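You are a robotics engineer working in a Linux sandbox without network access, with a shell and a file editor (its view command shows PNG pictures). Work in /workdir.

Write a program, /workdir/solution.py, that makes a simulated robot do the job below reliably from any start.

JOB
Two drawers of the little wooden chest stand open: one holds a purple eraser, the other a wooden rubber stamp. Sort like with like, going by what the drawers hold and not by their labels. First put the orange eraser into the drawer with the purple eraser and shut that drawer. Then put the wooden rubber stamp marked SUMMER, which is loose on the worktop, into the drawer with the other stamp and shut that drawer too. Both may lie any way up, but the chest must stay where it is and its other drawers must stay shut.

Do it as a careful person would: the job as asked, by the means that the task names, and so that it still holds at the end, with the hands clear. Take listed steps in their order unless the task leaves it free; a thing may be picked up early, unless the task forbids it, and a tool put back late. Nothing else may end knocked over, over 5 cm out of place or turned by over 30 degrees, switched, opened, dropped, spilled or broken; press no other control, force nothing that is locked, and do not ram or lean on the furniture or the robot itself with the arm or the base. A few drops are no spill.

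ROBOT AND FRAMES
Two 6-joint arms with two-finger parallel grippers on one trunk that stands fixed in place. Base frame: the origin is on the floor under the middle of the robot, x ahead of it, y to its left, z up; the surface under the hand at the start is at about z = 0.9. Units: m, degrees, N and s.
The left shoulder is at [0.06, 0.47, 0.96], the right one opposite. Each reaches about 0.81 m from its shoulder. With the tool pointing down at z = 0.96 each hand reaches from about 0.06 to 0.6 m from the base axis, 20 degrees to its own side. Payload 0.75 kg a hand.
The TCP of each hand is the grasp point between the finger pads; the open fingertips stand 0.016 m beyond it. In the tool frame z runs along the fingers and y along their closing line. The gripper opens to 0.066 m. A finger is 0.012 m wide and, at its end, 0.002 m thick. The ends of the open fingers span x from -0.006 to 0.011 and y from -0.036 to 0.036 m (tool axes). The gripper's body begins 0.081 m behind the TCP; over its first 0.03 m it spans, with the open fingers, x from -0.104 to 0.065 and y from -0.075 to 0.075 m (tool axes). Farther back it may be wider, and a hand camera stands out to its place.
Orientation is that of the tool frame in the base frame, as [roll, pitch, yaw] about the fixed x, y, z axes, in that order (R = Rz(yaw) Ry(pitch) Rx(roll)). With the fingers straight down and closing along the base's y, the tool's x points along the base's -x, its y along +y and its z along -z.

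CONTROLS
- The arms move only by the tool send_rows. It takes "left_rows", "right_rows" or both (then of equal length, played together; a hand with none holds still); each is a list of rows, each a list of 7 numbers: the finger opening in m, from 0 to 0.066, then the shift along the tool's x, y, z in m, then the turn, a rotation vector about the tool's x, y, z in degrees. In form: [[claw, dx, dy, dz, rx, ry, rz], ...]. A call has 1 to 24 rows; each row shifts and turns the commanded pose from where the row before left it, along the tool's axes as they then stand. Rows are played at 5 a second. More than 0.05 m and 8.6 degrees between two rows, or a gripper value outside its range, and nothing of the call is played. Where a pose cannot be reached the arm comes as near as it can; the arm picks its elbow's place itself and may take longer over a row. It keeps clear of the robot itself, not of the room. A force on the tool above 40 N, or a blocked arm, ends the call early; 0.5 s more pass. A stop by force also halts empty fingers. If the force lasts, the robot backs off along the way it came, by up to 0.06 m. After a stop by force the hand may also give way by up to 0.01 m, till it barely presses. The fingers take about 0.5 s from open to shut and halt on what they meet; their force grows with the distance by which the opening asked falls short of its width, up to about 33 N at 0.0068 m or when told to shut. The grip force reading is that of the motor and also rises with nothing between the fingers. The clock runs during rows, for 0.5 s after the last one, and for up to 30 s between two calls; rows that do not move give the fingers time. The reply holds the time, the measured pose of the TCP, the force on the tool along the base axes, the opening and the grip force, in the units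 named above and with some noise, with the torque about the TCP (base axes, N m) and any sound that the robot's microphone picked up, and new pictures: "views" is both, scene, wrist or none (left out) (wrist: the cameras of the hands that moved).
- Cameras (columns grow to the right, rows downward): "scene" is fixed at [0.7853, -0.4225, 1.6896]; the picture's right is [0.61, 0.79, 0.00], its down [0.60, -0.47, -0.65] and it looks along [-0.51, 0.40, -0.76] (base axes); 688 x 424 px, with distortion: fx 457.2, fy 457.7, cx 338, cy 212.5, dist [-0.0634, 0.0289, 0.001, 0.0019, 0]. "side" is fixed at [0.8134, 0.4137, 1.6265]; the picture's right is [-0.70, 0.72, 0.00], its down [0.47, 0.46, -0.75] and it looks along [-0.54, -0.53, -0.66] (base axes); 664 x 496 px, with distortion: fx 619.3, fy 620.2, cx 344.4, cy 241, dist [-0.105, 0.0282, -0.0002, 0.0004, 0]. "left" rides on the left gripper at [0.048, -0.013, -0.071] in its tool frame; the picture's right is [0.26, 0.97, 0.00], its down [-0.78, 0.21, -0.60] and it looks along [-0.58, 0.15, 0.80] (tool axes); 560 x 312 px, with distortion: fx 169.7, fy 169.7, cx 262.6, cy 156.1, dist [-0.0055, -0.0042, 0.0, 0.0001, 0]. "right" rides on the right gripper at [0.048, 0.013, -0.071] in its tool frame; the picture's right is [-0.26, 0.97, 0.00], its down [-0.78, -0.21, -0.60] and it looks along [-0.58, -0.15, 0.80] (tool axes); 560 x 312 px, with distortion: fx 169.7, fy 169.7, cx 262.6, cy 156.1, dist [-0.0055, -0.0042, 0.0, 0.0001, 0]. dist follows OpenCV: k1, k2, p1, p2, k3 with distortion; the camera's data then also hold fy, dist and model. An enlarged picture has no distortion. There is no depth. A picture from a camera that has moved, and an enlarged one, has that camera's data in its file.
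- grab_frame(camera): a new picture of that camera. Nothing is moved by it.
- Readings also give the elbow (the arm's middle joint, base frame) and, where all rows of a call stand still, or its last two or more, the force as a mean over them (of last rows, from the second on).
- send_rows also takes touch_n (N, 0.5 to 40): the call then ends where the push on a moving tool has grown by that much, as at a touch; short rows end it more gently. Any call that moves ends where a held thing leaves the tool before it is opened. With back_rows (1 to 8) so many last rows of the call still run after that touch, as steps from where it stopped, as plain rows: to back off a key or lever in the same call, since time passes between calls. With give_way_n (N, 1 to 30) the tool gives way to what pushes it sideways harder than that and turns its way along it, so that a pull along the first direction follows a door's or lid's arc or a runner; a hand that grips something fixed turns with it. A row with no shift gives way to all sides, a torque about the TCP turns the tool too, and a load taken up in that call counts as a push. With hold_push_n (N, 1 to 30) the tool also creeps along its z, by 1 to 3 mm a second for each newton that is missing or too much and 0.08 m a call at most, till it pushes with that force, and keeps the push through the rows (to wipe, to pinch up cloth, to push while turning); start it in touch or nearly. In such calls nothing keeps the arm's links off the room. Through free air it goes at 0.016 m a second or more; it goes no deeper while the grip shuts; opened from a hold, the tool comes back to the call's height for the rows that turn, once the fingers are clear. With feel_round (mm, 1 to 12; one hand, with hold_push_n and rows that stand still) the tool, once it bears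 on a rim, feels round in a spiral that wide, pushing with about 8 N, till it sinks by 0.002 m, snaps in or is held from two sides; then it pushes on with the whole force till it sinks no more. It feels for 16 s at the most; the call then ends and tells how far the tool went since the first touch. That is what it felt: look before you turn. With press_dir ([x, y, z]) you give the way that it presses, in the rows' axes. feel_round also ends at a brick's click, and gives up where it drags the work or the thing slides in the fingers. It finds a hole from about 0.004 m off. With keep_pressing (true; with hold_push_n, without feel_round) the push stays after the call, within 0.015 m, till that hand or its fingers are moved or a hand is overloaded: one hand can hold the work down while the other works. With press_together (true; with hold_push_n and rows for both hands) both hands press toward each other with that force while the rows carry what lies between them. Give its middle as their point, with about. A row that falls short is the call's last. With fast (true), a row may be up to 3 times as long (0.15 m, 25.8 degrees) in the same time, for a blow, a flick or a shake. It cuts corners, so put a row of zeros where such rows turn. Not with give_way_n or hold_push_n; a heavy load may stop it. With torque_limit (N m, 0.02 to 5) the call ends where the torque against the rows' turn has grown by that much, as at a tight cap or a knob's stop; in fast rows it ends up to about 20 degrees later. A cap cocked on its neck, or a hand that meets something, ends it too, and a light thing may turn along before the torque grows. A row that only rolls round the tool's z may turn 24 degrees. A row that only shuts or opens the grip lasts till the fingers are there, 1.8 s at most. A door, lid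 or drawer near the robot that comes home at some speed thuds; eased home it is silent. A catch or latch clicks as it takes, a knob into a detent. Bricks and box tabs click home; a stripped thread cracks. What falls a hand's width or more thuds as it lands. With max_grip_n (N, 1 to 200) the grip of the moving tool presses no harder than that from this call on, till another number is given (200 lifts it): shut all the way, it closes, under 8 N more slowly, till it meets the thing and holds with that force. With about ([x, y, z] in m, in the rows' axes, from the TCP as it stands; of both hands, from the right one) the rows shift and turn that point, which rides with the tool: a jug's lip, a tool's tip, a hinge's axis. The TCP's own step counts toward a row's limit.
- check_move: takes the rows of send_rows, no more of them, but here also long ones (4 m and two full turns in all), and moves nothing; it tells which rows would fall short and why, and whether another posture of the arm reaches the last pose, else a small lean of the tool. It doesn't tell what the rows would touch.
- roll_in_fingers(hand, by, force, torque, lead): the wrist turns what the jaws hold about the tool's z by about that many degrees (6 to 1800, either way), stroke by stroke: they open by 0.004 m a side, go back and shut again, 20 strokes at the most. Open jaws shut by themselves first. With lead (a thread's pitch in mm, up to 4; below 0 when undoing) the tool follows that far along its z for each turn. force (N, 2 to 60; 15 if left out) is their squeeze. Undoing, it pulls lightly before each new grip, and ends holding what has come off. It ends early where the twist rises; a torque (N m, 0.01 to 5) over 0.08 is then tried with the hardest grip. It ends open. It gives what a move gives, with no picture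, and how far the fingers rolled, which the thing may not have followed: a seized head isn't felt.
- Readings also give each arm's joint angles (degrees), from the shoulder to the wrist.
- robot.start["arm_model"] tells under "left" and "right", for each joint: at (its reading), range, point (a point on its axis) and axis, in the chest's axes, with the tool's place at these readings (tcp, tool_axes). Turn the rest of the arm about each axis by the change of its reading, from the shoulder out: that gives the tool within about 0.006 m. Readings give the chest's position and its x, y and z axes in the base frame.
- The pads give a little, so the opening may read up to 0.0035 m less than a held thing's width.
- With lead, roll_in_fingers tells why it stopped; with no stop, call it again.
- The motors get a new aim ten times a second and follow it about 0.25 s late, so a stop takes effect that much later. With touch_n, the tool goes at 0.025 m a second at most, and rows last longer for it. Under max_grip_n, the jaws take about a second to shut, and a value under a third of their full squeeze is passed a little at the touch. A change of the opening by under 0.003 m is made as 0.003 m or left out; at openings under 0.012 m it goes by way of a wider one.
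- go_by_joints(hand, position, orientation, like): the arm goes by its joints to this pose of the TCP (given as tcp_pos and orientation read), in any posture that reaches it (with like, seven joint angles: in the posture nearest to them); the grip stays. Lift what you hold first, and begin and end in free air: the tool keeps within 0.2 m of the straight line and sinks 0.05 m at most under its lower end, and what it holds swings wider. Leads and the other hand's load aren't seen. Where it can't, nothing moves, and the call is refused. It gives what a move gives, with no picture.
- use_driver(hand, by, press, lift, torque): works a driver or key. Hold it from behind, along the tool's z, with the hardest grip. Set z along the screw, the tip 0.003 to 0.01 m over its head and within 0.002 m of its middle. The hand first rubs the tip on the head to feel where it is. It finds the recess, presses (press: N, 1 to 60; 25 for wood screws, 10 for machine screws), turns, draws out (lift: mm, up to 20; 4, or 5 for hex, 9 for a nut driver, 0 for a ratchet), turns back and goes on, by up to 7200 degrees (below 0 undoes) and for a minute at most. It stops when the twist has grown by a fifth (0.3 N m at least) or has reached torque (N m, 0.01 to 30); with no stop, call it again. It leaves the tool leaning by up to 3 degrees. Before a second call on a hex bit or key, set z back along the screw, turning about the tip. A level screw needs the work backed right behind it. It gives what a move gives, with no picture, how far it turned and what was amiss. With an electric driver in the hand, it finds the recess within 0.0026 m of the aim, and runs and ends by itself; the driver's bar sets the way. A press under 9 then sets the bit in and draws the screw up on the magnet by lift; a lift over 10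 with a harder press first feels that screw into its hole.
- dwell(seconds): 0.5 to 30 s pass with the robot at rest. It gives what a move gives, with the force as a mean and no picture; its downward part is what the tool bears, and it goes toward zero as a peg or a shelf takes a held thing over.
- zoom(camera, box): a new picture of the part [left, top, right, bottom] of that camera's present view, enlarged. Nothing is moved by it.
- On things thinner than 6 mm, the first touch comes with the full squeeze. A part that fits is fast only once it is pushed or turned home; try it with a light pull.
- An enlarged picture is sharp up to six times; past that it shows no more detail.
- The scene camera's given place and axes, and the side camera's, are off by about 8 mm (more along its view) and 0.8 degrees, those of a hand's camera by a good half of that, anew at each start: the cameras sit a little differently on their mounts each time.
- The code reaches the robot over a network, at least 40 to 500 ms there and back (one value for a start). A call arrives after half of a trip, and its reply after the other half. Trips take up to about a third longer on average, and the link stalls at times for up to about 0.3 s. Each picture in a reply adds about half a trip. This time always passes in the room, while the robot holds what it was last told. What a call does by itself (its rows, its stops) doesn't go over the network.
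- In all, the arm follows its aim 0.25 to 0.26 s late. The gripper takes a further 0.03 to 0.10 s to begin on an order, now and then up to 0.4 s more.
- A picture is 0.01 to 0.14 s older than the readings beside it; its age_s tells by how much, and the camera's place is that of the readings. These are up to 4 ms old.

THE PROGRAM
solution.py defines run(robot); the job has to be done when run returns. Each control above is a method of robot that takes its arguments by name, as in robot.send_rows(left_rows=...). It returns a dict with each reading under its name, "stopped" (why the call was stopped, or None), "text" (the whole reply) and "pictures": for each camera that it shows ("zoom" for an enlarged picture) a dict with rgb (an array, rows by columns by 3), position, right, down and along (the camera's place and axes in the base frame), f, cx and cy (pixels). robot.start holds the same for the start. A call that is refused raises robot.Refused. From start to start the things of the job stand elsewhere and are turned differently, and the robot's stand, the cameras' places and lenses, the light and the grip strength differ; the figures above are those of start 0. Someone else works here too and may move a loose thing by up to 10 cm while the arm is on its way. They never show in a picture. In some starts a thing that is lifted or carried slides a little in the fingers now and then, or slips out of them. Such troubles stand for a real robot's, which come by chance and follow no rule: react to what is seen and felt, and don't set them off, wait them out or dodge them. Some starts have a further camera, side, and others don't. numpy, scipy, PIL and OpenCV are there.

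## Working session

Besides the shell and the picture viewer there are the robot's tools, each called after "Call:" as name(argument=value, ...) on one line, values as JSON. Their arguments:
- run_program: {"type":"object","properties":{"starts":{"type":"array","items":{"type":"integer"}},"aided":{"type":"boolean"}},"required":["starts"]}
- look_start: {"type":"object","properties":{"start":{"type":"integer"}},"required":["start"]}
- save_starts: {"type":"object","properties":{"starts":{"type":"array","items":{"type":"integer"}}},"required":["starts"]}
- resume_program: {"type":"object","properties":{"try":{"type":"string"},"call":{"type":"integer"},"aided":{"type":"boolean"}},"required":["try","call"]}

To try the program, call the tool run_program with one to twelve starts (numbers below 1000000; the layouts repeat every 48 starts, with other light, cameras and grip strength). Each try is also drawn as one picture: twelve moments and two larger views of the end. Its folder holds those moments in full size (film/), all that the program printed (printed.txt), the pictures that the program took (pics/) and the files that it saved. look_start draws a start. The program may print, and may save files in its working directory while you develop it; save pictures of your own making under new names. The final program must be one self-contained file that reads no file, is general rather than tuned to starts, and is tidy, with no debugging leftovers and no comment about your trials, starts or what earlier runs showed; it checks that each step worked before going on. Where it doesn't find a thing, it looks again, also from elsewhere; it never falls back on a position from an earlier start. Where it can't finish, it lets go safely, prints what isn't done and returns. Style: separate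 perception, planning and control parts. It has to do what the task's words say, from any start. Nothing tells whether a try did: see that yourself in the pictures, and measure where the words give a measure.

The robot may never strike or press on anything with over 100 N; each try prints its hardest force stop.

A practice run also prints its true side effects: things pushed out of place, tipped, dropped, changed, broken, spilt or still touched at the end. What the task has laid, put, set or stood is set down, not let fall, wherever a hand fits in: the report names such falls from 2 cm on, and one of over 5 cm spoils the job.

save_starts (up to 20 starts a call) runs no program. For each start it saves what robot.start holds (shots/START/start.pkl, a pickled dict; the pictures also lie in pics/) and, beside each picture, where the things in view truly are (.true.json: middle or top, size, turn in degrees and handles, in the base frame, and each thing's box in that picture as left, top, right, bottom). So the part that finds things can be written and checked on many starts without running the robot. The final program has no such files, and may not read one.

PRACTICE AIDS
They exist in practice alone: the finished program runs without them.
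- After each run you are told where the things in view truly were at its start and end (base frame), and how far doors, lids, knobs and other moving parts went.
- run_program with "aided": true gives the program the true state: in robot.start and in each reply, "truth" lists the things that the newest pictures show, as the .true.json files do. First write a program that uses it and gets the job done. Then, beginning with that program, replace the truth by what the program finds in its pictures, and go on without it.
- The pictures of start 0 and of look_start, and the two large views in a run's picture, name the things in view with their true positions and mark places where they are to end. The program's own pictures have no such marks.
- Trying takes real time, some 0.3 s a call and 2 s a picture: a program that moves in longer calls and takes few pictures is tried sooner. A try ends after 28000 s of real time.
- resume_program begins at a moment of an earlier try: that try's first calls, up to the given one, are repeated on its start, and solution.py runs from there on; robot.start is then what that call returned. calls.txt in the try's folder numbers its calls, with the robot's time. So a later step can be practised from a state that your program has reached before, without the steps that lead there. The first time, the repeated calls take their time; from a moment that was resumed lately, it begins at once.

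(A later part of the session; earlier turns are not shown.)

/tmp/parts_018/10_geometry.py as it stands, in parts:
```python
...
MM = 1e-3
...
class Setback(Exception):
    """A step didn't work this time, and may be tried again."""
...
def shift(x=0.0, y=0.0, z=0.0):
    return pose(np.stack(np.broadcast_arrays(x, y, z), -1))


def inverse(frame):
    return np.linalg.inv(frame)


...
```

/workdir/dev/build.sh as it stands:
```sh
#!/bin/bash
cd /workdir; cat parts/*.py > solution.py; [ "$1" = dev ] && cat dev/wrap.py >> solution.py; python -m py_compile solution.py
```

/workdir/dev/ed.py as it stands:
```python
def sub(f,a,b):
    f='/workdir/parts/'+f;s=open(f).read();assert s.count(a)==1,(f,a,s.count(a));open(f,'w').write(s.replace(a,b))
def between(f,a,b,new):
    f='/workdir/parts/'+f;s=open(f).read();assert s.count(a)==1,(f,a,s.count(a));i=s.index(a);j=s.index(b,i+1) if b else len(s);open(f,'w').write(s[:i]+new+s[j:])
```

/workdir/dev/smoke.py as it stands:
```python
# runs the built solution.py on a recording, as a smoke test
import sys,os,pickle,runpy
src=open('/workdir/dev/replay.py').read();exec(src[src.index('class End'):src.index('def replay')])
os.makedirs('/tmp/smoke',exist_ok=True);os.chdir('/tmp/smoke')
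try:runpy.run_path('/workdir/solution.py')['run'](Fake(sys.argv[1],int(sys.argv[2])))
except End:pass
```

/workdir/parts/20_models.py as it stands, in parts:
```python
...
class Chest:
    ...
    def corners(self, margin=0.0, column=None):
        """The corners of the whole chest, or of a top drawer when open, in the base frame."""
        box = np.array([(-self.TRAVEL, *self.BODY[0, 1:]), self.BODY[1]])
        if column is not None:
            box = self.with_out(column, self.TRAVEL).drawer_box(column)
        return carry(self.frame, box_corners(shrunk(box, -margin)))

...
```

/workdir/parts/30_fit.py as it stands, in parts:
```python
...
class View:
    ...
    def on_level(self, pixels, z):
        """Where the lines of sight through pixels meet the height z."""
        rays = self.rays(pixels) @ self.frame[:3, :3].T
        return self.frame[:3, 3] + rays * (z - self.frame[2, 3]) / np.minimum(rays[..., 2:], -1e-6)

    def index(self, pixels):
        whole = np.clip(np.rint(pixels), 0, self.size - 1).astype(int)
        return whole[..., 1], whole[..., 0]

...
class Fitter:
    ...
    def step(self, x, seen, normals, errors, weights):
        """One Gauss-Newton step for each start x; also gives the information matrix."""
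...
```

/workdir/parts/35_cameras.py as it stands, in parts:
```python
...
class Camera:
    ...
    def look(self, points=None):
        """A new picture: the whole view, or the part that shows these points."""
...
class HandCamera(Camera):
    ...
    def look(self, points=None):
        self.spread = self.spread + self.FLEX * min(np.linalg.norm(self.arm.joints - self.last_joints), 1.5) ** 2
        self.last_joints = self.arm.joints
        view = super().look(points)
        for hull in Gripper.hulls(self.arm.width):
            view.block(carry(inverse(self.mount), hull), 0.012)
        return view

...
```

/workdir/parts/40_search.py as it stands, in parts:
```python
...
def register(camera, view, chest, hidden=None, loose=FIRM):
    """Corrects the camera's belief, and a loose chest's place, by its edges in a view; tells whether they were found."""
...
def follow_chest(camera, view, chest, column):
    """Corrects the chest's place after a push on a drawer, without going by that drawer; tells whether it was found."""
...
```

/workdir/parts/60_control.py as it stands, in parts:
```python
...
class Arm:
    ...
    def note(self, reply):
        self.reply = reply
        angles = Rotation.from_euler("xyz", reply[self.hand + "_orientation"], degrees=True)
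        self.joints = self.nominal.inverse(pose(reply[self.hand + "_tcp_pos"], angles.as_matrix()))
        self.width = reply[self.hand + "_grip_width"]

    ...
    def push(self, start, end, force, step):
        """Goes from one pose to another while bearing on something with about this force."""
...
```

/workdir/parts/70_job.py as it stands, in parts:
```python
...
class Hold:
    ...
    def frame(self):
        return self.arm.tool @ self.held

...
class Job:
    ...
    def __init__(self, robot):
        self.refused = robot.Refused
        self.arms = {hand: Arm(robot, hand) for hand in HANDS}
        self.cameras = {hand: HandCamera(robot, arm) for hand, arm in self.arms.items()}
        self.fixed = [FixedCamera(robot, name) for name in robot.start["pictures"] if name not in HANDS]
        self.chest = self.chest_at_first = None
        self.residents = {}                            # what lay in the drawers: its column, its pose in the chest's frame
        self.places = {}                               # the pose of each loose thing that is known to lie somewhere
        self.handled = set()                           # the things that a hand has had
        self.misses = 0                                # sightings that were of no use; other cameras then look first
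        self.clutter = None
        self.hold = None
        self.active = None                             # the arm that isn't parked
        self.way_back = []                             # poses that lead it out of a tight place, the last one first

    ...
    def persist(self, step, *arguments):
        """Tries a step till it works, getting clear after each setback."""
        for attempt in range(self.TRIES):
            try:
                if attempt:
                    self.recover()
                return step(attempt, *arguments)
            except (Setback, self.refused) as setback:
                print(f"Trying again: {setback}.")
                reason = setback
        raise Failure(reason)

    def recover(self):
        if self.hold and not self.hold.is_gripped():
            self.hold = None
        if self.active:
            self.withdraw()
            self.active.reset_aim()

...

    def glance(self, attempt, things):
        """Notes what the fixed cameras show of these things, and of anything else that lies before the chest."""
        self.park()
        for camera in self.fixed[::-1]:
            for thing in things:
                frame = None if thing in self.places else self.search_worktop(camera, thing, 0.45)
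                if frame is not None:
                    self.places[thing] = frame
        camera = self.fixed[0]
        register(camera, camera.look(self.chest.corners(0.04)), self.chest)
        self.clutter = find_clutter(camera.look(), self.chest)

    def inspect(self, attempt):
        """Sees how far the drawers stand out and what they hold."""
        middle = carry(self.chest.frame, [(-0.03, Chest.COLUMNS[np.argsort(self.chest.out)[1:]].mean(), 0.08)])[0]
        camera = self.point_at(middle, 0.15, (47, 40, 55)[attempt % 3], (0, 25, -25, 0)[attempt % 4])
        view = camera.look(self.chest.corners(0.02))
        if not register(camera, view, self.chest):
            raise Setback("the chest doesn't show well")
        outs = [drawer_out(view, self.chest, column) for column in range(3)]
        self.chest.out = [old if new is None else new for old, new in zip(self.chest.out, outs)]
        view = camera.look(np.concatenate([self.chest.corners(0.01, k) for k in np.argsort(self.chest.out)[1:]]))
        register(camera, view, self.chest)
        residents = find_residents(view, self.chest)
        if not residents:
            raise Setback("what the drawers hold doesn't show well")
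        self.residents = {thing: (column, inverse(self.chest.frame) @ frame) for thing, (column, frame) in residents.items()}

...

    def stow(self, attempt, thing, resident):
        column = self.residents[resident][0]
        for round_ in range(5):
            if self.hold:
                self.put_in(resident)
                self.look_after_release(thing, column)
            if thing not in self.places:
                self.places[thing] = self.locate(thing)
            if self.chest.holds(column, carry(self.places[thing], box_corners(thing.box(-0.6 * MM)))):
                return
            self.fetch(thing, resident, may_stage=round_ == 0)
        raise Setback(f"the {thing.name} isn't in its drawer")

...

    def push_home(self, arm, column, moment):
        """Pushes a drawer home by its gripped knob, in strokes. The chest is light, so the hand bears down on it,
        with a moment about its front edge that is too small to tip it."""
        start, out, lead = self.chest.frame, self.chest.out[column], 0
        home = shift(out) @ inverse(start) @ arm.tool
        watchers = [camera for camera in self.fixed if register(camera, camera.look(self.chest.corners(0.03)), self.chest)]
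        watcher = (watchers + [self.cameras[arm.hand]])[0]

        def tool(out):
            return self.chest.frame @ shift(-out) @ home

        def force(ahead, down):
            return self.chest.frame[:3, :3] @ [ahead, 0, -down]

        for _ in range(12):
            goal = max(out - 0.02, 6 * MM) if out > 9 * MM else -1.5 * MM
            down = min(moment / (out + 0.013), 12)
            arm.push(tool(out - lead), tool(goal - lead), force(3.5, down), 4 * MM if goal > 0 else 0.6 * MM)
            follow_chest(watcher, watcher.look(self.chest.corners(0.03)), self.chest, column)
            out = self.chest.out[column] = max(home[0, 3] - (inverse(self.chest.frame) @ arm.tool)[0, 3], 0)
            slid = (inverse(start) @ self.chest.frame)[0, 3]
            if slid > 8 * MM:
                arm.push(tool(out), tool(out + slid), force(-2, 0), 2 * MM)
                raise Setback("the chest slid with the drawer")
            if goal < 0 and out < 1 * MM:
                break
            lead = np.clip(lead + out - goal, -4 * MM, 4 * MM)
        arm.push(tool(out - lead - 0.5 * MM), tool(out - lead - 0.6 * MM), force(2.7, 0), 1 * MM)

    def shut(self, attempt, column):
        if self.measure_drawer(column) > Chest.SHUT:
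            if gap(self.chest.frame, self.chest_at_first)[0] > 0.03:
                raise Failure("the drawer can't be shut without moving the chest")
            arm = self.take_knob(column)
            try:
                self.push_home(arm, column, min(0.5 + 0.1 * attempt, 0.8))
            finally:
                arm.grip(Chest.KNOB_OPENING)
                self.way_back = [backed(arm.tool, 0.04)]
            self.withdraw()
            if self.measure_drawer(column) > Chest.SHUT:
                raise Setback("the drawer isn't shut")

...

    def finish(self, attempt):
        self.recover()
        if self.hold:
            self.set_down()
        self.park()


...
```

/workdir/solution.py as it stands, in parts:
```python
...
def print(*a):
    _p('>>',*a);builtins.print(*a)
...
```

```bash
cd /workdir && python - <<'E'
exec(open('/workdir/dev/ed.py').read())
between('70_job.py','    def push_home(','    def shut(','''    def push_home(self, arm, column, moment):
        """Pushes a drawer home by its gripped knob, in strokes, till it resists or the chest begins to give.

        The chest is light, so the hand bears down on it, with a moment about its front edge too small to tip it.
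        """
        start, out = self.chest.frame, self.chest.out[column]
        home = shift(out) @ inverse(start) @ arm.tool
        watchers = (camera for camera in self.fixed if register(camera, camera.look(self.chest.corners(0.03)), self.chest))
        watcher = next(watchers, self.cameras[arm.hand])
        lead, slid, resistance = 0, [0], [np.inf]

        def tool(out):
            return self.chest.frame @ shift(-out) @ home

        def force(ahead, down):
            return self.chest.frame[:3, :3] @ [ahead, 0, -down]

        for _ in range(12):
            goal = max(out - 0.02, 6 * MM) if out > 9 * MM else min(out, 0) - 1.5 * MM
            down = min(moment / (max(out, 0) + 0.013), 12)
            arm.push(tool(out - lead), tool(goal - lead), force(3.5, down), 4 * MM if goal > 0 else 0.6 * MM)
            follow_chest(watcher, watcher.look(self.chest.corners(0.03)), self.chest, column)
            out = home[0, 3] - (inverse(self.chest.frame) @ arm.tool)[0, 3]
            self.chest.out[column] = max(out, 0)
            slid.append((inverse(start) @ self.chest.frame)[0, 3])
            resistance.append(-arm.force @ start[:3, 0])
            if slid[-1] > 8 * MM:
                arm.push(tool(out), tool(out + slid[-1]), force(-2, 0), 2 * MM)
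                raise Setback("the chest slid with the drawer")
            if goal < 0 and (resistance[-1] > resistance[-2] + 3 or slid[-1] > slid[-2] + 0.8 * MM or out < -2.5 * MM):
                break
            lead = np.clip(lead + out - goal, -4 * MM, 4 * MM)
        arm.push(tool(out - lead - 0.5 * MM), tool(out - lead - 0.6 * MM), force(2.7, 0), 1 * MM)

''')
sub('60_control.py','''        self.reply = reply
        angles''','''        self.reply, self.force = reply, np.array(reply[self.hand + "_force"])
        angles''')
E
dev/build.sh dev && timeout 500 python dev/smoke.py 024_start281 110 | tail -3; grep -c "push T" /tmp/smoke/log.txt; tail -3 /tmp/smoke/log.txt | cut -c1-160
```

```text
Done: put the orange eraser with the purple eraser
DIVERGED 91 zoom send_rows
cpu 70 calls 91
0
    [88] line e[ 0.2 -0.5 -0.9] F[-5. 15.  3.] w33.9 b71
  [90] register scene f34 mk 0.50 sh 0.92 n 426 su 0.5 corr [ 0.1  0.2 -0. ] 0.0 -> True
>> cpu 70 calls 91
```

```bash
cd /workdir && awk 'length>120{print FILENAME":"FNR": "length}' parts/*.py | tr '\n' ' '; dev/build.sh; python - <<'E'
import ast,re,collections
s=open('/workdir/solution.py').read();t=ast.parse(s);w=collections.Counter(re.findall(r'[A-Za-z_][A-Za-z_0-9]*',s))
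names=set()
for n in ast.walk(t):
    if isinstance(n,(ast.FunctionDef,ast.ClassDef)):names.add(n.name)
    if isinstance(n,ast.Name) and isinstance(n.ctx,ast.Store):names.add(n.id)
    if isinstance(n,ast.Attribute) and isinstance(n.ctx,ast.Store):names.add(n.attr)
print('\nonce:',[n for n in names if w[n]==1])
for f in ast.walk(t):
    if isinstance(f,ast.FunctionDef):
        used={n.id for n in ast.walk(f) if isinstance(n,ast.Name) and isinstance(n.ctx,ast.Load)}
        un=[a.arg for a in f.args.args if a.arg not in used and a.arg!='self']+[n.id for n in ast.walk(f) if isinstance(n,ast.Name) and isinstance(n.ctx,ast.Store) and n.id not in used and n.id!='_']
        if un:print(f.name,un)
E
grep -h -B3 "left the tool" runs/0*/log.txt | grep -E "STOP|^\[" | cut -c1-110
```

```text
parts/20_models.py:185: 121 parts/25_kinematics.py:41: 122 parts/40_search.py:53: 121 parts/40_search.py:58: 121 parts/40_search.py:64: 126 parts/40_search.py:76: 123 parts/40_search.py:83: 121 parts/40_search.py:117: 121 parts/40_search.py:186: 122 parts/40_search.py:205: 122 parts/40_search.py:221: 123 parts/40_search.py:224: 121 parts/40_search.py:275: 123 parts/50_planning.py:93: 121 parts/50_planning.py:198: 125 parts/50_planning.py:263: 125 parts/50_planning.py:292: 121 parts/50_planning.py:317: 124 parts/50_planning.py:345: 125 parts/60_control.py:33: 121 parts/70_job.py:35: 123 parts/70_job.py:179: 125 parts/70_job.py:239: 127 parts/70_job.py:260: 125 parts/70_job.py:284: 127 parts/70_job.py:321: 121 parts/70_job.py:403: 121 parts/70_job.py:494: 123 
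once: []
glance ['attempt']
stow ['attempt']
finish ['attempt']
   STOP call 154 stopped in row 7 (left hand): the held thing left the tool; the commanded pose is now the mea
   STOP call 168 stopped in row 11 (left hand): the held thing left the tool; the commanded pose is now the me
[35] lower  [-36.  -77.8  -0.2 -20.5   0.7   4. ]
   STOP call 36 stopped in row 11 (right hand): the held thing left the tool; the commanded pose is now the me
   STOP call 93 stopped in row 3 (right hand): the held thing left the tool; the commanded pose is now the mea
   STOP call 110 stopped in row 12 (left hand): the held thing left the tool; the commanded pose is now the me
```

```bash
cd /workdir && cat parts/30_fit.py
```

```text
# =============================================================================
# Perception: fitting a shape's edges to a picture
# =============================================================================

class View:
    """An undistorted picture and the pose that its camera is believed to have."""

    BINS = 24                                          # directions of an edge, from dark to bright

    def __init__(self, picture, frame=None):
        self.rgb = np.asarray(picture["rgb"], np.float32)
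        self.smooth = cv2.GaussianBlur(self.rgb, (0, 0), 0.6)
        self.f, self.centre = picture["f"], np.array([picture["cx"], picture["cy"]]) - 0.5
        self.size = np.array(self.rgb.shape[1::-1])
        self.frame = camera_frame(picture) if frame is None else frame
        self.blocked = np.zeros(self.rgb.shape[:2], np.uint8)
        light = 16 * np.sqrt(self.rgb.mean(2))
        warmth = np.clip(128 + 1.2 * (self.rgb[..., 0] - self.rgb[..., 2]) - 100, 0, 255)
        self.channels = cv2.GaussianBlur(np.dstack([light, warmth]), (0, 0), 0.7)
        self._lines, self._qualities = None, {}

    def pixels(self, points):
        """Where points given in the camera's frame show."""
        return self.centre + self.f * points[..., :2] / np.maximum(points[..., 2:], 1e-3)

    def project(self, points):
        return self.pixels(carry(inverse(self.frame), points))

    def rays(self, pixels):
        """The lines of sight through pixels, in the camera's frame."""
        flat = (np.asarray(pixels, float) - self.centre) / self.f
        return np.concatenate([flat, np.ones_like(flat[..., :1])], -1)

    def on_level(self, pixels, z):
        """Where the lines of sight through pixels meet the height z."""
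        rays = self.rays(pixels) @ self.frame[:3, :3].T
        return self.frame[:3, 3] + rays * (z - self.frame[2, 3]) / np.minimum(rays[..., 2:], -1e-6)

    def index(self, pixels):
        whole = np.clip(np.rint(pixels), 0, self.size - 1).astype(int)
        return whole[..., 1], whole[..., 0]

    def free(self, pixels, border=3):
        inside = np.all((pixels >= border) & (pixels < self.size - border), -1)
        return inside & (self.blocked[self.index(pixels)] == 0)

    def outline(self, points):
        """The convex outline of points given in the camera's frame."""
        pixels = np.clip(self.pixels(np.c_[points[:, :2], np.maximum(points[:, 2], 5 * MM)]), -2e4, 2e4)
        return cv2.convexHull(np.rint(pixels).astype(np.int32))

    def block(self, points, margin):
        """Leaves out what lies behind the hull of these points (camera's frame), and a margin round it."""
        hull = self.outline(points)
        cv2.fillConvexPoly(self.blocked, hull, 1)
        cv2.polylines(self.blocked, [hull], True, 1, max(1, int(2 * margin * self.f)))

    def behind(self, frame, boxes):
        """A test of points in the camera's frame: whether these boxes, given in a frame, hide them."""
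        local = inverse(frame) @ self.frame
        return lambda points: ray_depth(local[:3, 3], carry(local, points) - local[:3, 3], boxes) < 1

    def between_pixels(self, picture, pixels):
        """A one-channel picture's values at these places."""
        return map_coordinates(picture, [pixels[..., 1], pixels[..., 0]], order=1, mode="nearest")

    def warmth(self):
        red, _, blue = np.moveaxis(self.smooth, 2, 0)
        return (red - blue) / (red + blue + 10)

    def likeness(self, colour):
        """How much each pixel looks like "wood", "red", "orange" or "purple", from 0 to 1."""
        red, green, blue = np.moveaxis(self.smooth, 2, 0)
        warmth, hue = self.warmth(), (green - blue) / np.maximum(red - blue, 1)
        if colour == "wood":
            return (ramp(warmth, 0.04, 0.1) * ramp(warmth, 0.55, 0.42) * ramp(red, 60, 100)
                    * ramp(hue, 0.25, 0.4) * ramp(hue, 1.3, 1.1))
        if colour == "red":
            return ramp((red - green) / (red + green + 10), 0.1, 0.22) * ramp(hue, 0.4, 0.25) * ramp(hue, -0.6, -0.3)
        if colour == "orange":
            glare = ramp(red, 235, 253)
            return (ramp(warmth + 0.18 * glare, 0.26, 0.4) * ramp(red, 70, 110)
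                    * ramp(hue, 0.1, 0.2) * ramp(hue - 0.1 * glare, 0.68, 0.55))
        return (ramp((blue - green) / (blue + green + 10), 0.06, 0.16) * ramp(blue, 15, 30)
                * ramp((red - green) / (red + green + 10), 0, 0.08) * ramp(warmth, 0.3, 0.2))

    def quality(self, name):
        """A measure for each pixel that rises by one or more from plain wood or rubber to "ink", "glow" or a colour."""
        if name not in self._qualities:
            if name == "ink":
                self._qualities[name] = -np.log(self.smooth[..., 2] + 5) / 0.3
            elif name == "glow":
                self._qualities[name] = np.log(np.maximum(self.smooth[..., 0] - self.smooth[..., 2], 0) + 15) / 0.3
            else:
                self._qualities[name] = 1.8 * self.likeness(name)
        return self._qualities[name]

    def lines(self):
        """The straight edges, as (normal, offset); and by direction and pixel the nearest one and its distance."""
        if self._lines is None:
            detector = cv2.createLineSegmentDetector()
            found = [detector.detect(np.clip(c, 0, 255).astype(np.uint8))[0] for c in np.moveaxis(self.channels, 2, 0)]
            ends = np.concatenate([np.zeros((0, 2, 2))] + [s.reshape(-1, 2, 2) for s in found if s is not None])
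            ends = ends[np.linalg.norm(ends[:, 1] - ends[:, 0], axis=1) > 9]
            along = unit(ends[:, 1] - ends[:, 0])
            normals = np.c_[along[:, 1], -along[:, 0]]
            angles = np.arctan2(normals[:, 1], normals[:, 0])
            nearest = np.zeros((self.BINS,) + self.blocked.shape, np.int16)
            distance = np.full(nearest.shape, 1e3, np.float32)
            for k in range(self.BINS):
                drawn = np.zeros(self.blocked.shape, np.int32)
                for i in np.flatnonzero(np.cos(angles - 2 * np.pi * k / self.BINS) > np.cos(15 * DEG)):
                    cv2.line(drawn, *(tuple(int(round(v)) for v in end) for end in ends[i]), int(i) + 1)
                drawn[self.blocked > 0] = 0
                if drawn.any():
                    distance[k], labels = cv2.distanceTransformWithLabels(
                        (drawn == 0).astype(np.uint8), cv2.DIST_L2, 5, labelType=cv2.DIST_LABEL_PIXEL)
                    nearest[k] = drawn[drawn > 0][labels - 1]
            lines = np.r_[[[1.0, 0, 0]], np.c_[normals, (normals * ends[:, 0]).sum(1)]]
            self._lines = lines, nearest, distance
        return self._lines


def camera_frame(picture):
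    axes = np.column_stack([picture["right"], picture["down"], picture["along"]])
    return pose(picture["position"], Rotation.from_matrix(axes).as_matrix())


class Fit:
    """A shape's pose in a camera's frame, and how well the picture bears it out."""

    def __init__(self, frame, share=0.0, count=0, marks=0.0, spread=np.eye(6), surprise=np.inf):
        self.frame, self.spread = frame, spread
        self.share, self.count = share, count          # of the edge points in view, those that were found
        self.marks = marks                             # near 1 if the marks show, 0.5 if hidden, near 0 if missing
        self.surprise = surprise                       # how far it lies from the guess, in spreads
        self.merit = share * np.sqrt(count) * (0.5 + marks)


class Fitter:
    """Finds a shape's pose in the camera's frame near a guess, within the given freedom.

    hidden tells which points something else hides. On a dark ground, the shape is the bright side of its outline.
    """

    def __init__(self, view, shape, guess, ways, hidden=None, dark_ground=True):
        self.view, self.shape, self.guess, self.hidden, self.dark_ground = view, shape, guess, hidden, dark_ground
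        self.pivot = guess[:3, 3]
        ways = np.r_[ways[:3], ways[3:] + np.cross(ways[:3].T, self.pivot).T]
        self.ways = np.linalg.cholesky(ways @ ways.T + 1e-12 * np.eye(6))

    def frames(self, x):
        twist = x @ self.ways.T
        return pose(self.pivot + twist[..., 3:], exp_rotation(twist[..., :3]) @ self.guess[:3, :3])

    def samples(self, frame):
        """The edge points in view, their normals in the picture (toward the bright side), and if that side is known."""
        view, shape = self.view, self.shape
        eye = inverse(frame)[:3, 3]
        points, tangents, lit = shape.seen_from(eye)
        seen = carry(frame, points)
        pixels = view.pixels(seen)
        keep = (seen[:, 2] > 0.02) & view.free(pixels)
        if self.hidden is not None:
            keep &= ~self.hidden(seen)
        points, pixels = points[keep], pixels[keep]
        along = unit(view.pixels(carry(frame, points + MM * tangents[keep])) - pixels)
        normals = np.c_[-along[:, 1], along[:, 0]]
        side = ((view.pixels(carry(frame, points + MM * lit[keep])) - pixels) * normals).sum(1)
        known = np.abs(side) > 1e-3
        solid = [np.isfinite(ray_depth(eye, view.rays(pixels + s * normals) @ frame[:3, :3], shape.boxes))
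                 for s in (1.5, -1.5)]
        rim = solid[0] != solid[1]
        side = np.where(rim, np.where(solid[0], 1, -1), np.where(side < 0, -1, 1))
        return points, normals * side[:, None], np.where(rim, self.dark_ground, known)

    def marks(self, frames):
        """How well the shape's marks show in each of these poses.

        What is hidden in the first one is left out, and a mark on the shape's border counts only in its outline.
        """
        view, eye, core = self.view, inverse(frames[0])[:3, 3], shrunk(self.shape.boxes, 0.2 * MM)
        total, weight = np.full(len(frames), 0.15), 0.3
        for quality, points in self.shape.marks:
            seen = carry(frames, points.reshape(-1, 3))
            pixels = view.pixels(seen).reshape(len(frames), -1, 6, 2)
            shown = view.free(pixels[0]).all(1) & (np.linalg.norm(pixels[0, :, 1] - pixels[0, :, 4], axis=1) > 2)
            shown &= ray_depth(eye, points[:, 1] - eye, core) > 1
            if box_distance(points[8, 4], core) > 2 * MM:
                shown &= np.isinf(ray_depth(eye, points[:, 4] - eye, core))
            if self.hidden is not None and shown.any():
                shown &= ~self.hidden(seen[0, 2::6]) & ~self.hidden(seen[0, 5::6])
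            if shown.any():
                normal = unit(np.cross(points[-1, 0] - points[0, 0], points[0, 1] - points[0, 0]))
                size = shown.mean() * ramp(abs(normal @ unit(eye - points[8, 0])), 0.1, 0.3)
                values = view.between_pixels(view.quality(quality), pixels[:, shown]).mean(1)
                total += size * np.clip((values[:, :3] - values[:, 3:]).mean(1), -1, 1)
                weight += size
        return total / weight

    def step(self, x, seen, normals, errors, weights):
        """One Gauss-Newton step for each start x; also gives the information matrix."""
        flat = np.concatenate([normals, -(normals * seen[..., :2]).sum(-1, keepdims=True) / seen[..., 2:]], -1)
        by_point = self.view.f * flat / seen[..., 2:]
        lever = seen - self.frames(x)[..., None, :3, 3]
        slope = np.concatenate([np.cross(lever, by_point), by_point], -1) @ self.ways
        weighted = np.swapaxes(slope * weights[..., None], -1, -2)
        information = weighted @ slope + np.eye(6)
        return x - np.linalg.solve(information, weighted @ errors[..., None] + x[..., None])[..., 0], information

    def search(self, starts, keep=4):
        """Pulls many random starts onto the picture's straight edges; gives the best distinct results."""
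        view = self.view
        points, normals, known = self.samples(self.guess)
        if len(points) < 8:
            return []
        rng = np.random.default_rng(0)
        chosen = rng.permutation(len(points))[:160]
        points, normals, known = points[chosen], normals[chosen], known[chosen]
        bins = np.rint(np.arctan2(normals[:, 1], normals[:, 0]) / (2 * np.pi) * view.BINS).astype(int) % view.BINS
        other = np.where(known, bins, (bins + view.BINS // 2) % view.BINS)
        lines, nearest, distance = view.lines()
        x = rng.normal(size=(starts, 6)) * np.linspace(0, 1.5, starts)[:, None]
        for reach in (12, 9, 7, 5, 4, 3, 2.5, 2, 1.5, 1.5):
            seen = carry(self.frames(x), points)
            seen[..., 2] = np.maximum(seen[..., 2], 0.01)
            pixels = view.pixels(seen)
            row, column = view.index(pixels)
            best = np.where(distance[bins, row, column] <= distance[other, row, column], bins, other)
            line = lines[nearest[best, row, column]]
            errors = (line[..., :2] * pixels).sum(-1) - line[..., 2]
            misses = np.maximum(np.abs(errors), distance[best, row, column] - 1)
            weights = view.free(pixels) / (1 + (misses / reach) ** 2) ** 2
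            x = self.step(x, seen, line[..., :2], errors, weights / reach ** 2 * 2)[0]
        results = []
        for k in np.argsort(0.002 * (x ** 2).sum(1) - weights.mean(1) - 0.4 * self.marks(self.frames(x))):
            if all(np.abs(pixels[k] - pixels[j]).mean() > 1.0 for j in results):
                results.append(k)
                if len(results) == keep:
                    break
        return x[results]

    def edges_near(self, pixels, normals, known, reach):
        """For each point, how far along its normal the picture's edge lies, and whether there is one."""
        offsets = np.arange(-reach - 1, reach + 1.01, 0.5)
        along = np.c_[-normals[:, 1], normals[:, 0]]
        profile = 0
        for aside in (-2, -1, 0, 1, 2):
            at = ((pixels + aside * along)[:, None] + offsets[:, None] * normals[:, None]).astype(np.float32)
            profile = profile + cv2.remap(self.view.channels, at[..., 0], at[..., 1], cv2.INTER_LINEAR) / 5
        rise = profile[:, 2:] - profile[:, :-2]
        rise = np.where(known[:, None, None], rise, np.abs(rise)).max(-1)
        before, middle, after = rise[:, :-2], rise[:, 1:-1], rise[:, 2:]
        peaks = np.where((middle >= before) & (middle > after), middle, 0)
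        k = (peaks / (1 + (offsets[2:-2] / reach) ** 2)).argmax(1)
        a, b, c = (np.take_along_axis(v, k[:, None], 1)[:, 0] for v in (before, middle, after))
        strong = np.take_along_axis(peaks, k[:, None], 1)[:, 0] > 3.0
        return offsets[2:-2][k] + 0.25 * (a - c) / np.minimum(a - 2 * b + c, -1e-6) * strong, strong

    def refine(self, x, reaches=(3, 2.5, 2, 2)):
        """Fits the edges to a fraction of a pixel, starting from x."""
        for reach in reaches:
            frame = self.frames(x)
            points, normals, known = self.samples(frame)
            if len(points) < 8:
                return Fit(frame)
            pixels = self.view.pixels(carry(frame, points))
            offsets, strong = self.edges_near(pixels, normals, known, reach)
            goals = (pixels * normals).sum(1) + offsets
            for _ in range(3):
                seen = carry(self.frames(x), points)
                errors = (self.view.pixels(seen) * normals).sum(1) - goals
                weights = strong / (1 + (errors / (0.4 * reach)) ** 2) ** 2
                x, information = self.step(x, seen, normals, errors, weights)
        frame = self.frames(x)
        ways = np.r_[self.ways[:3], self.ways[3:] - np.cross(self.ways[:3].T, frame[:3, 3]).T]
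        spread = ways @ np.linalg.inv(information) @ ways.T
        return Fit(frame, weights.mean(), weights.sum(), self.marks(frame[None])[0], spread, np.linalg.norm(x))

    def best(self, starts=200):
        fits = [self.refine(x) for x in [np.zeros(6), *self.search(starts)]]
        return max(fits, key=lambda fit: fit.share + 0.4 * fit.marks - 0.002 * fit.surprise ** 2)
```

```bash
cd /workdir && grep -n "\.on_level(" parts/*.py | cut -c1-110; python - <<'E'
exec(open('/workdir/dev/ed.py').read())
between('30_fit.py','    def on_level(self, pixels, z):','    def index(','')
sub('70_job.py','''        for attempt in range(self.TRIES):
            try:
                if attempt:
                    self.recover()
                return step(attempt, *arguments)
''','''        for attempt in range(self.TRIES):
            self.attempt = attempt
            try:
                if attempt:
                    self.recover()
                return step(*arguments)
''')
sub('70_job.py','''        self.clutter = None
        self.hold = None
''','''        self.attempt = 0                               # how often the present step has been tried before
        self.clutter = None                            # see find_clutter
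        self.hold = None
''')
sub('70_job.py','def glance(self, attempt, things)','def glance(self, things)')
sub('70_job.py','def inspect(self, attempt)','def inspect(self)')
sub('70_job.py','(47, 40, 55)[attempt % 3], (0, 25, -25, 0)[attempt % 4])','(47, 40, 55)[self.attempt % 3], (0, 25, -25, 0)[self.attempt % 4])')
sub('70_job.py','def stow(self, attempt, thing, resident):\n','def stow(self, thing, resident):\n        """Goes on till the thing is seen to lie in the resident\'s drawer."""\n')
sub('70_job.py','def shut(self, attempt, column):\n','def shut(self, column):\n        """Goes on till the drawer is seen to be shut."""\n')
sub('70_job.py','min(0.5 + 0.1 * attempt, 0.8)','min(0.5 + 0.1 * self.attempt, 0.8)')
sub('70_job.py','def finish(self, attempt)','def finish(self)')
E
awk 'length>120{print FILENAME":"FNR": "$0}' parts/*.py | sed 's/parts\///'
```

```text
parts/50_planning.py:173:        scores = [self.on_level(kinematics, room, frames @ flip, frames @ flip @ tool
parts/50_planning.py:280:        setting = grasp.on_level(kinematics, room, frames, frames @ grips(x))
parts/70_job.py:307:            if grasp.on_level(arm.kinematics, room, frame, frame @ grip)[0] < planned[0] -
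20_models.py:185:         marks += [("glow", p - (4 * MM, 0, 0), p - (34 * MM, 0, 0), 2.5 * MM * unit(q - p)) for p, q in ((a, b), (b, a))]
25_kinematics.py:41:         rise = np.arctan2(z, np.hypot(x, y)) + np.arctan2(self.fore * np.sin(bend), self.upper + self.fore * np.cos(bend))
40_search.py:53:         inside = [box_grid(shrunk(box, 6 * MM), counts) for box, counts in zip(parts, [(3, 6, 2), (3, 3, 1), (3, 3, 1)])]
40_search.py:58:     return [Chest(frames[k], outs[np.argmax(scores, 0)[k]]) for k in best_apart(frames, best, 0.05, 3) if best[k] > 0.15]
40_search.py:64:         cv2.fillConvexPoly(mask, view.outline(carry(inverse(view.frame) @ chest.frame, box_corners(shrunk(box, -2 * MM)))), 1)
40_search.py:76:     return outline_scores(view, likeness, frames, box_grid(thing.coloured, (5, 3, 2)), box_corners(thing.coloured), 6 * MM)
40_search.py:83:     frames = (places[:, None] @ turn("z", np.arange(0, 180, 12)) @ shift(-thing.coloured[:, 0].mean())).reshape(-1, 4, 4)
40_search.py:117:     """Corrects the camera's belief, and a loose chest's place, by its edges in a view; tells whether they were found."""
40_search.py:186:     fits = [fit for fit in fits if borne_out(fit, marks, 0.33) and has_room(thing, view.frame @ fit.frame, chest, others)]
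40_search.py:205:         frames = [view.frame @ fit.frame for fit in sorted(fits, key=lambda fit: -fit.merit) if borne_out(fit, 0.45, 0.4)]
40_search.py:221:     """A held thing's pose in the tool frame: near the first guess, unless the view clearly shows it elsewhere; or None."""
40_search.py:224:         return Fitter(view, thing.shape, inverse(camera.mount) @ held, ways, hidden, dark_ground=False).best(150 * slide)
40_search.py:275:     turns = [turn("z", way) @ turn("y", lean) for lean in range(-90, 91, 30) for way in ways if abs(lean) < 90 or way < 90]
50_planning.py:93:         return min(self.hand(tools, opening).min(), self.distance(tools, points).min(), self.height(tools, points).min())
50_planning.py:198:         frames[:, 2, 3] = (np.where(over, self.resident_top, Chest.FLOOR) - points[..., 2]).max(1) + Thing.ROUNDING + x[:, 5]
50_planning.py:263:     """The best place in the drawer for a thing held like this, with a heading like that of an earlier row: score and row."""
50_planning.py:292:     """How to take a thing from this pose and set it down in a better one (see plan_spot). again scores its new poses."""
50_planning.py:317:         hand = [room.hand(t, 0) for t in (pressing, backed(pressing, 0.03), pose(way / 2) @ pressing, pose(way) @ pressing)]
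50_planning.py:345:         return np.min([Room(chest.with_out(column, out)).hand(chest.frame @ shift(-out) @ home, opening) for out in outs], 0)
60_control.py:33:         """Each joint's reading less its aim once it has moved this way: friction holds it back, weight pulls it down."""
70_job.py:35:         self.residents = {}                            # what lay in the drawers: its column, its pose in the chest's frame
70_job.py:181:         self.residents = {thing: (column, inverse(self.chest.frame) @ frame) for thing, (column, frame) in residents.items()}
70_job.py:241:         held = find_held(camera, view, hold.thing, [hold.held, hold.taken], view.behind(self.chest.frame, self.chest.solids()))
70_job.py:262:         return max(grasps, key=lambda grasp: self.best_arm(lambda kin: plan_taking(kin, room, grasp, frame @ grasp.roll))[0])
70_job.py:286:                     value, spot, row, arm = self.best_arm(lambda kin: plan_staging(kin, room, self.chest, first, frame, again))
70_job.py:323:         drawn_out = shift(z=3 * MM) @ pose(0.06 * ways[np.argmax(np.minimum(clearances[:, 0], [9, 8, 7])), 0]) @ arm.tool
70_job.py:405:                 self.travel(arm, shift(-0.08) @ berth.tool(row, berth.rise(berth.poses(row[None]))[0] + 0.01, hold.grip))
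70_job.py:497:         watchers = (camera for camera in self.fixed if register(camera, camera.look(self.chest.corners(0.03)), self.chest))
```

```bash
cd /workdir; cat dev/build.sh; wc -l parts/*.py; awk 'length>120 {print FILENAME": "FNR": "$0}' parts/*.py
```

```text
#!/bin/bash
cd /workdir; cat parts/*.py > solution.py; [ "$1" = dev ] && cat dev/wrap.py >> solution.py; python -m py_compile solution.py
   158 parts/10_geometry.py
   245 parts/20_models.py
    51 parts/25_kinematics.py
   279 parts/30_fit.py
   107 parts/35_cameras.py
   295 parts/40_search.py
   356 parts/50_planning.py
   125 parts/60_control.py
   571 parts/70_job.py
  2187 total
parts/20_models.py: 185:         marks += [("glow", p - (4 * MM, 0, 0), p - (34 * MM, 0, 0), 2.5 * MM * unit(q - p)) for p, q in ((a, b), (b, a))]
parts/25_kinematics.py: 41:         rise = np.arctan2(z, np.hypot(x, y)) + np.arctan2(self.fore * np.sin(bend), self.upper + self.fore * np.cos(bend))
parts/40_search.py: 53:         inside = [box_grid(shrunk(box, 6 * MM), counts) for box, counts in zip(parts, [(3, 6, 2), (3, 3, 1), (3, 3, 1)])]
parts/40_search.py: 58:     return [Chest(frames[k], outs[np.argmax(scores, 0)[k]]) for k in best_apart(frames, best, 0.05, 3) if best[k] > 0.15]
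parts/40_search.py: 64:         cv2.fillConvexPoly(mask, view.outline(carry(inverse(view.frame) @ chest.frame, box_corners(shrunk(box, -2 * MM)))), 1)
parts/40_search.py: 76:     return outline_scores(view, likeness, frames, box_grid(thing.coloured, (5, 3, 2)), box_corners(thing.coloured), 6 * MM)
parts/40_search.py: 83:     frames = (places[:, None] @ turn("z", np.arange(0, 180, 12)) @ shift(-thing.coloured[:, 0].mean())).reshape(-1, 4, 4)
parts/40_search.py: 117:     """Corrects the camera's belief, and a loose chest's place, by its edges in a view; tells whether they were found."""
parts/40_search.py: 186:     fits = [fit for fit in fits if borne_out(fit, marks, 0.33) and has_room(thing, view.frame @ fit.frame, chest, others)]
parts/40_search.py: 205:         frames = [view.frame @ fit.frame for fit in sorted(fits, key=lambda fit: -fit.merit) if borne_out(fit, 0.45, 0.4)]
parts/40_search.py: 221:     """A held thing's pose in the tool frame: near the first guess, unless the view clearly shows it elsewhere; or None."""
parts/40_search.py: 224:         return Fitter(view, thing.shape, inverse(camera.mount) @ held, ways, hidden, dark_ground=False).best(150 * slide)
parts/40_search.py: 275:     turns = [turn("z", way) @ turn("y", lean) for lean in range(-90, 91, 30) for way in ways if abs(lean) < 90 or way < 90]
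parts/50_planning.py: 93:         return min(self.hand(tools, opening).min(), self.distance(tools, points).min(), self.height(tools, points).min())
parts/50_planning.py: 198:         frames[:, 2, 3] = (np.where(over, self.resident_top, Chest.FLOOR) - points[..., 2]).max(1) + Thing.ROUNDING + x[:, 5]
parts/50_planning.py: 263:     """The best place in the drawer for a thing held like this, with a heading like that of an earlier row: score and row."""
parts/50_planning.py: 292:     """How to take a thing from this pose and set it down in a better one (see plan_spot). again scores its new poses."""
parts/50_planning.py: 317:         hand = [room.hand(t, 0) for t in (pressing, backed(pressing, 0.03), pose(way / 2) @ pressing, pose(way) @ pressing)]
parts/50_planning.py: 345:         return np.min([Room(chest.with_out(column, out)).hand(chest.frame @ shift(-out) @ home, opening) for out in outs], 0)
parts/60_control.py: 33:         """Each joint's reading less its aim once it has moved this way: friction holds it back, weight pulls it down."""
parts/70_job.py: 35:         self.residents = {}                            # what lay in the drawers: its column, its pose in the chest's frame
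parts/70_job.py: 181:         self.residents = {thing: (column, inverse(self.chest.frame) @ frame) for thing, (column, frame) in residents.items()}
parts/70_job.py: 241:         held = find_held(camera, view, hold.thing, [hold.held, hold.taken], view.behind(self.chest.frame, self.chest.solids()))
parts/70_job.py: 262:         return max(grasps, key=lambda grasp: self.best_arm(lambda kin: plan_taking(kin, room, grasp, frame @ grasp.roll))[0])
parts/70_job.py: 286:                     value, spot, row, arm = self.best_arm(lambda kin: plan_staging(kin, room, self.chest, first, frame, again))
parts/70_job.py: 323:         drawn_out = shift(z=3 * MM) @ pose(0.06 * ways[np.argmax(np.minimum(clearances[:, 0], [9, 8, 7])), 0]) @ arm.tool
parts/70_job.py: 405:                 self.travel(arm, shift(-0.08) @ berth.tool(row, berth.rise(berth.poses(row[None]))[0] + 0.01, hold.grip))
parts/70_job.py: 497:         watchers = (camera for camera in self.fixed if register(camera, camera.look(self.chest.corners(0.03)), self.chest))
```

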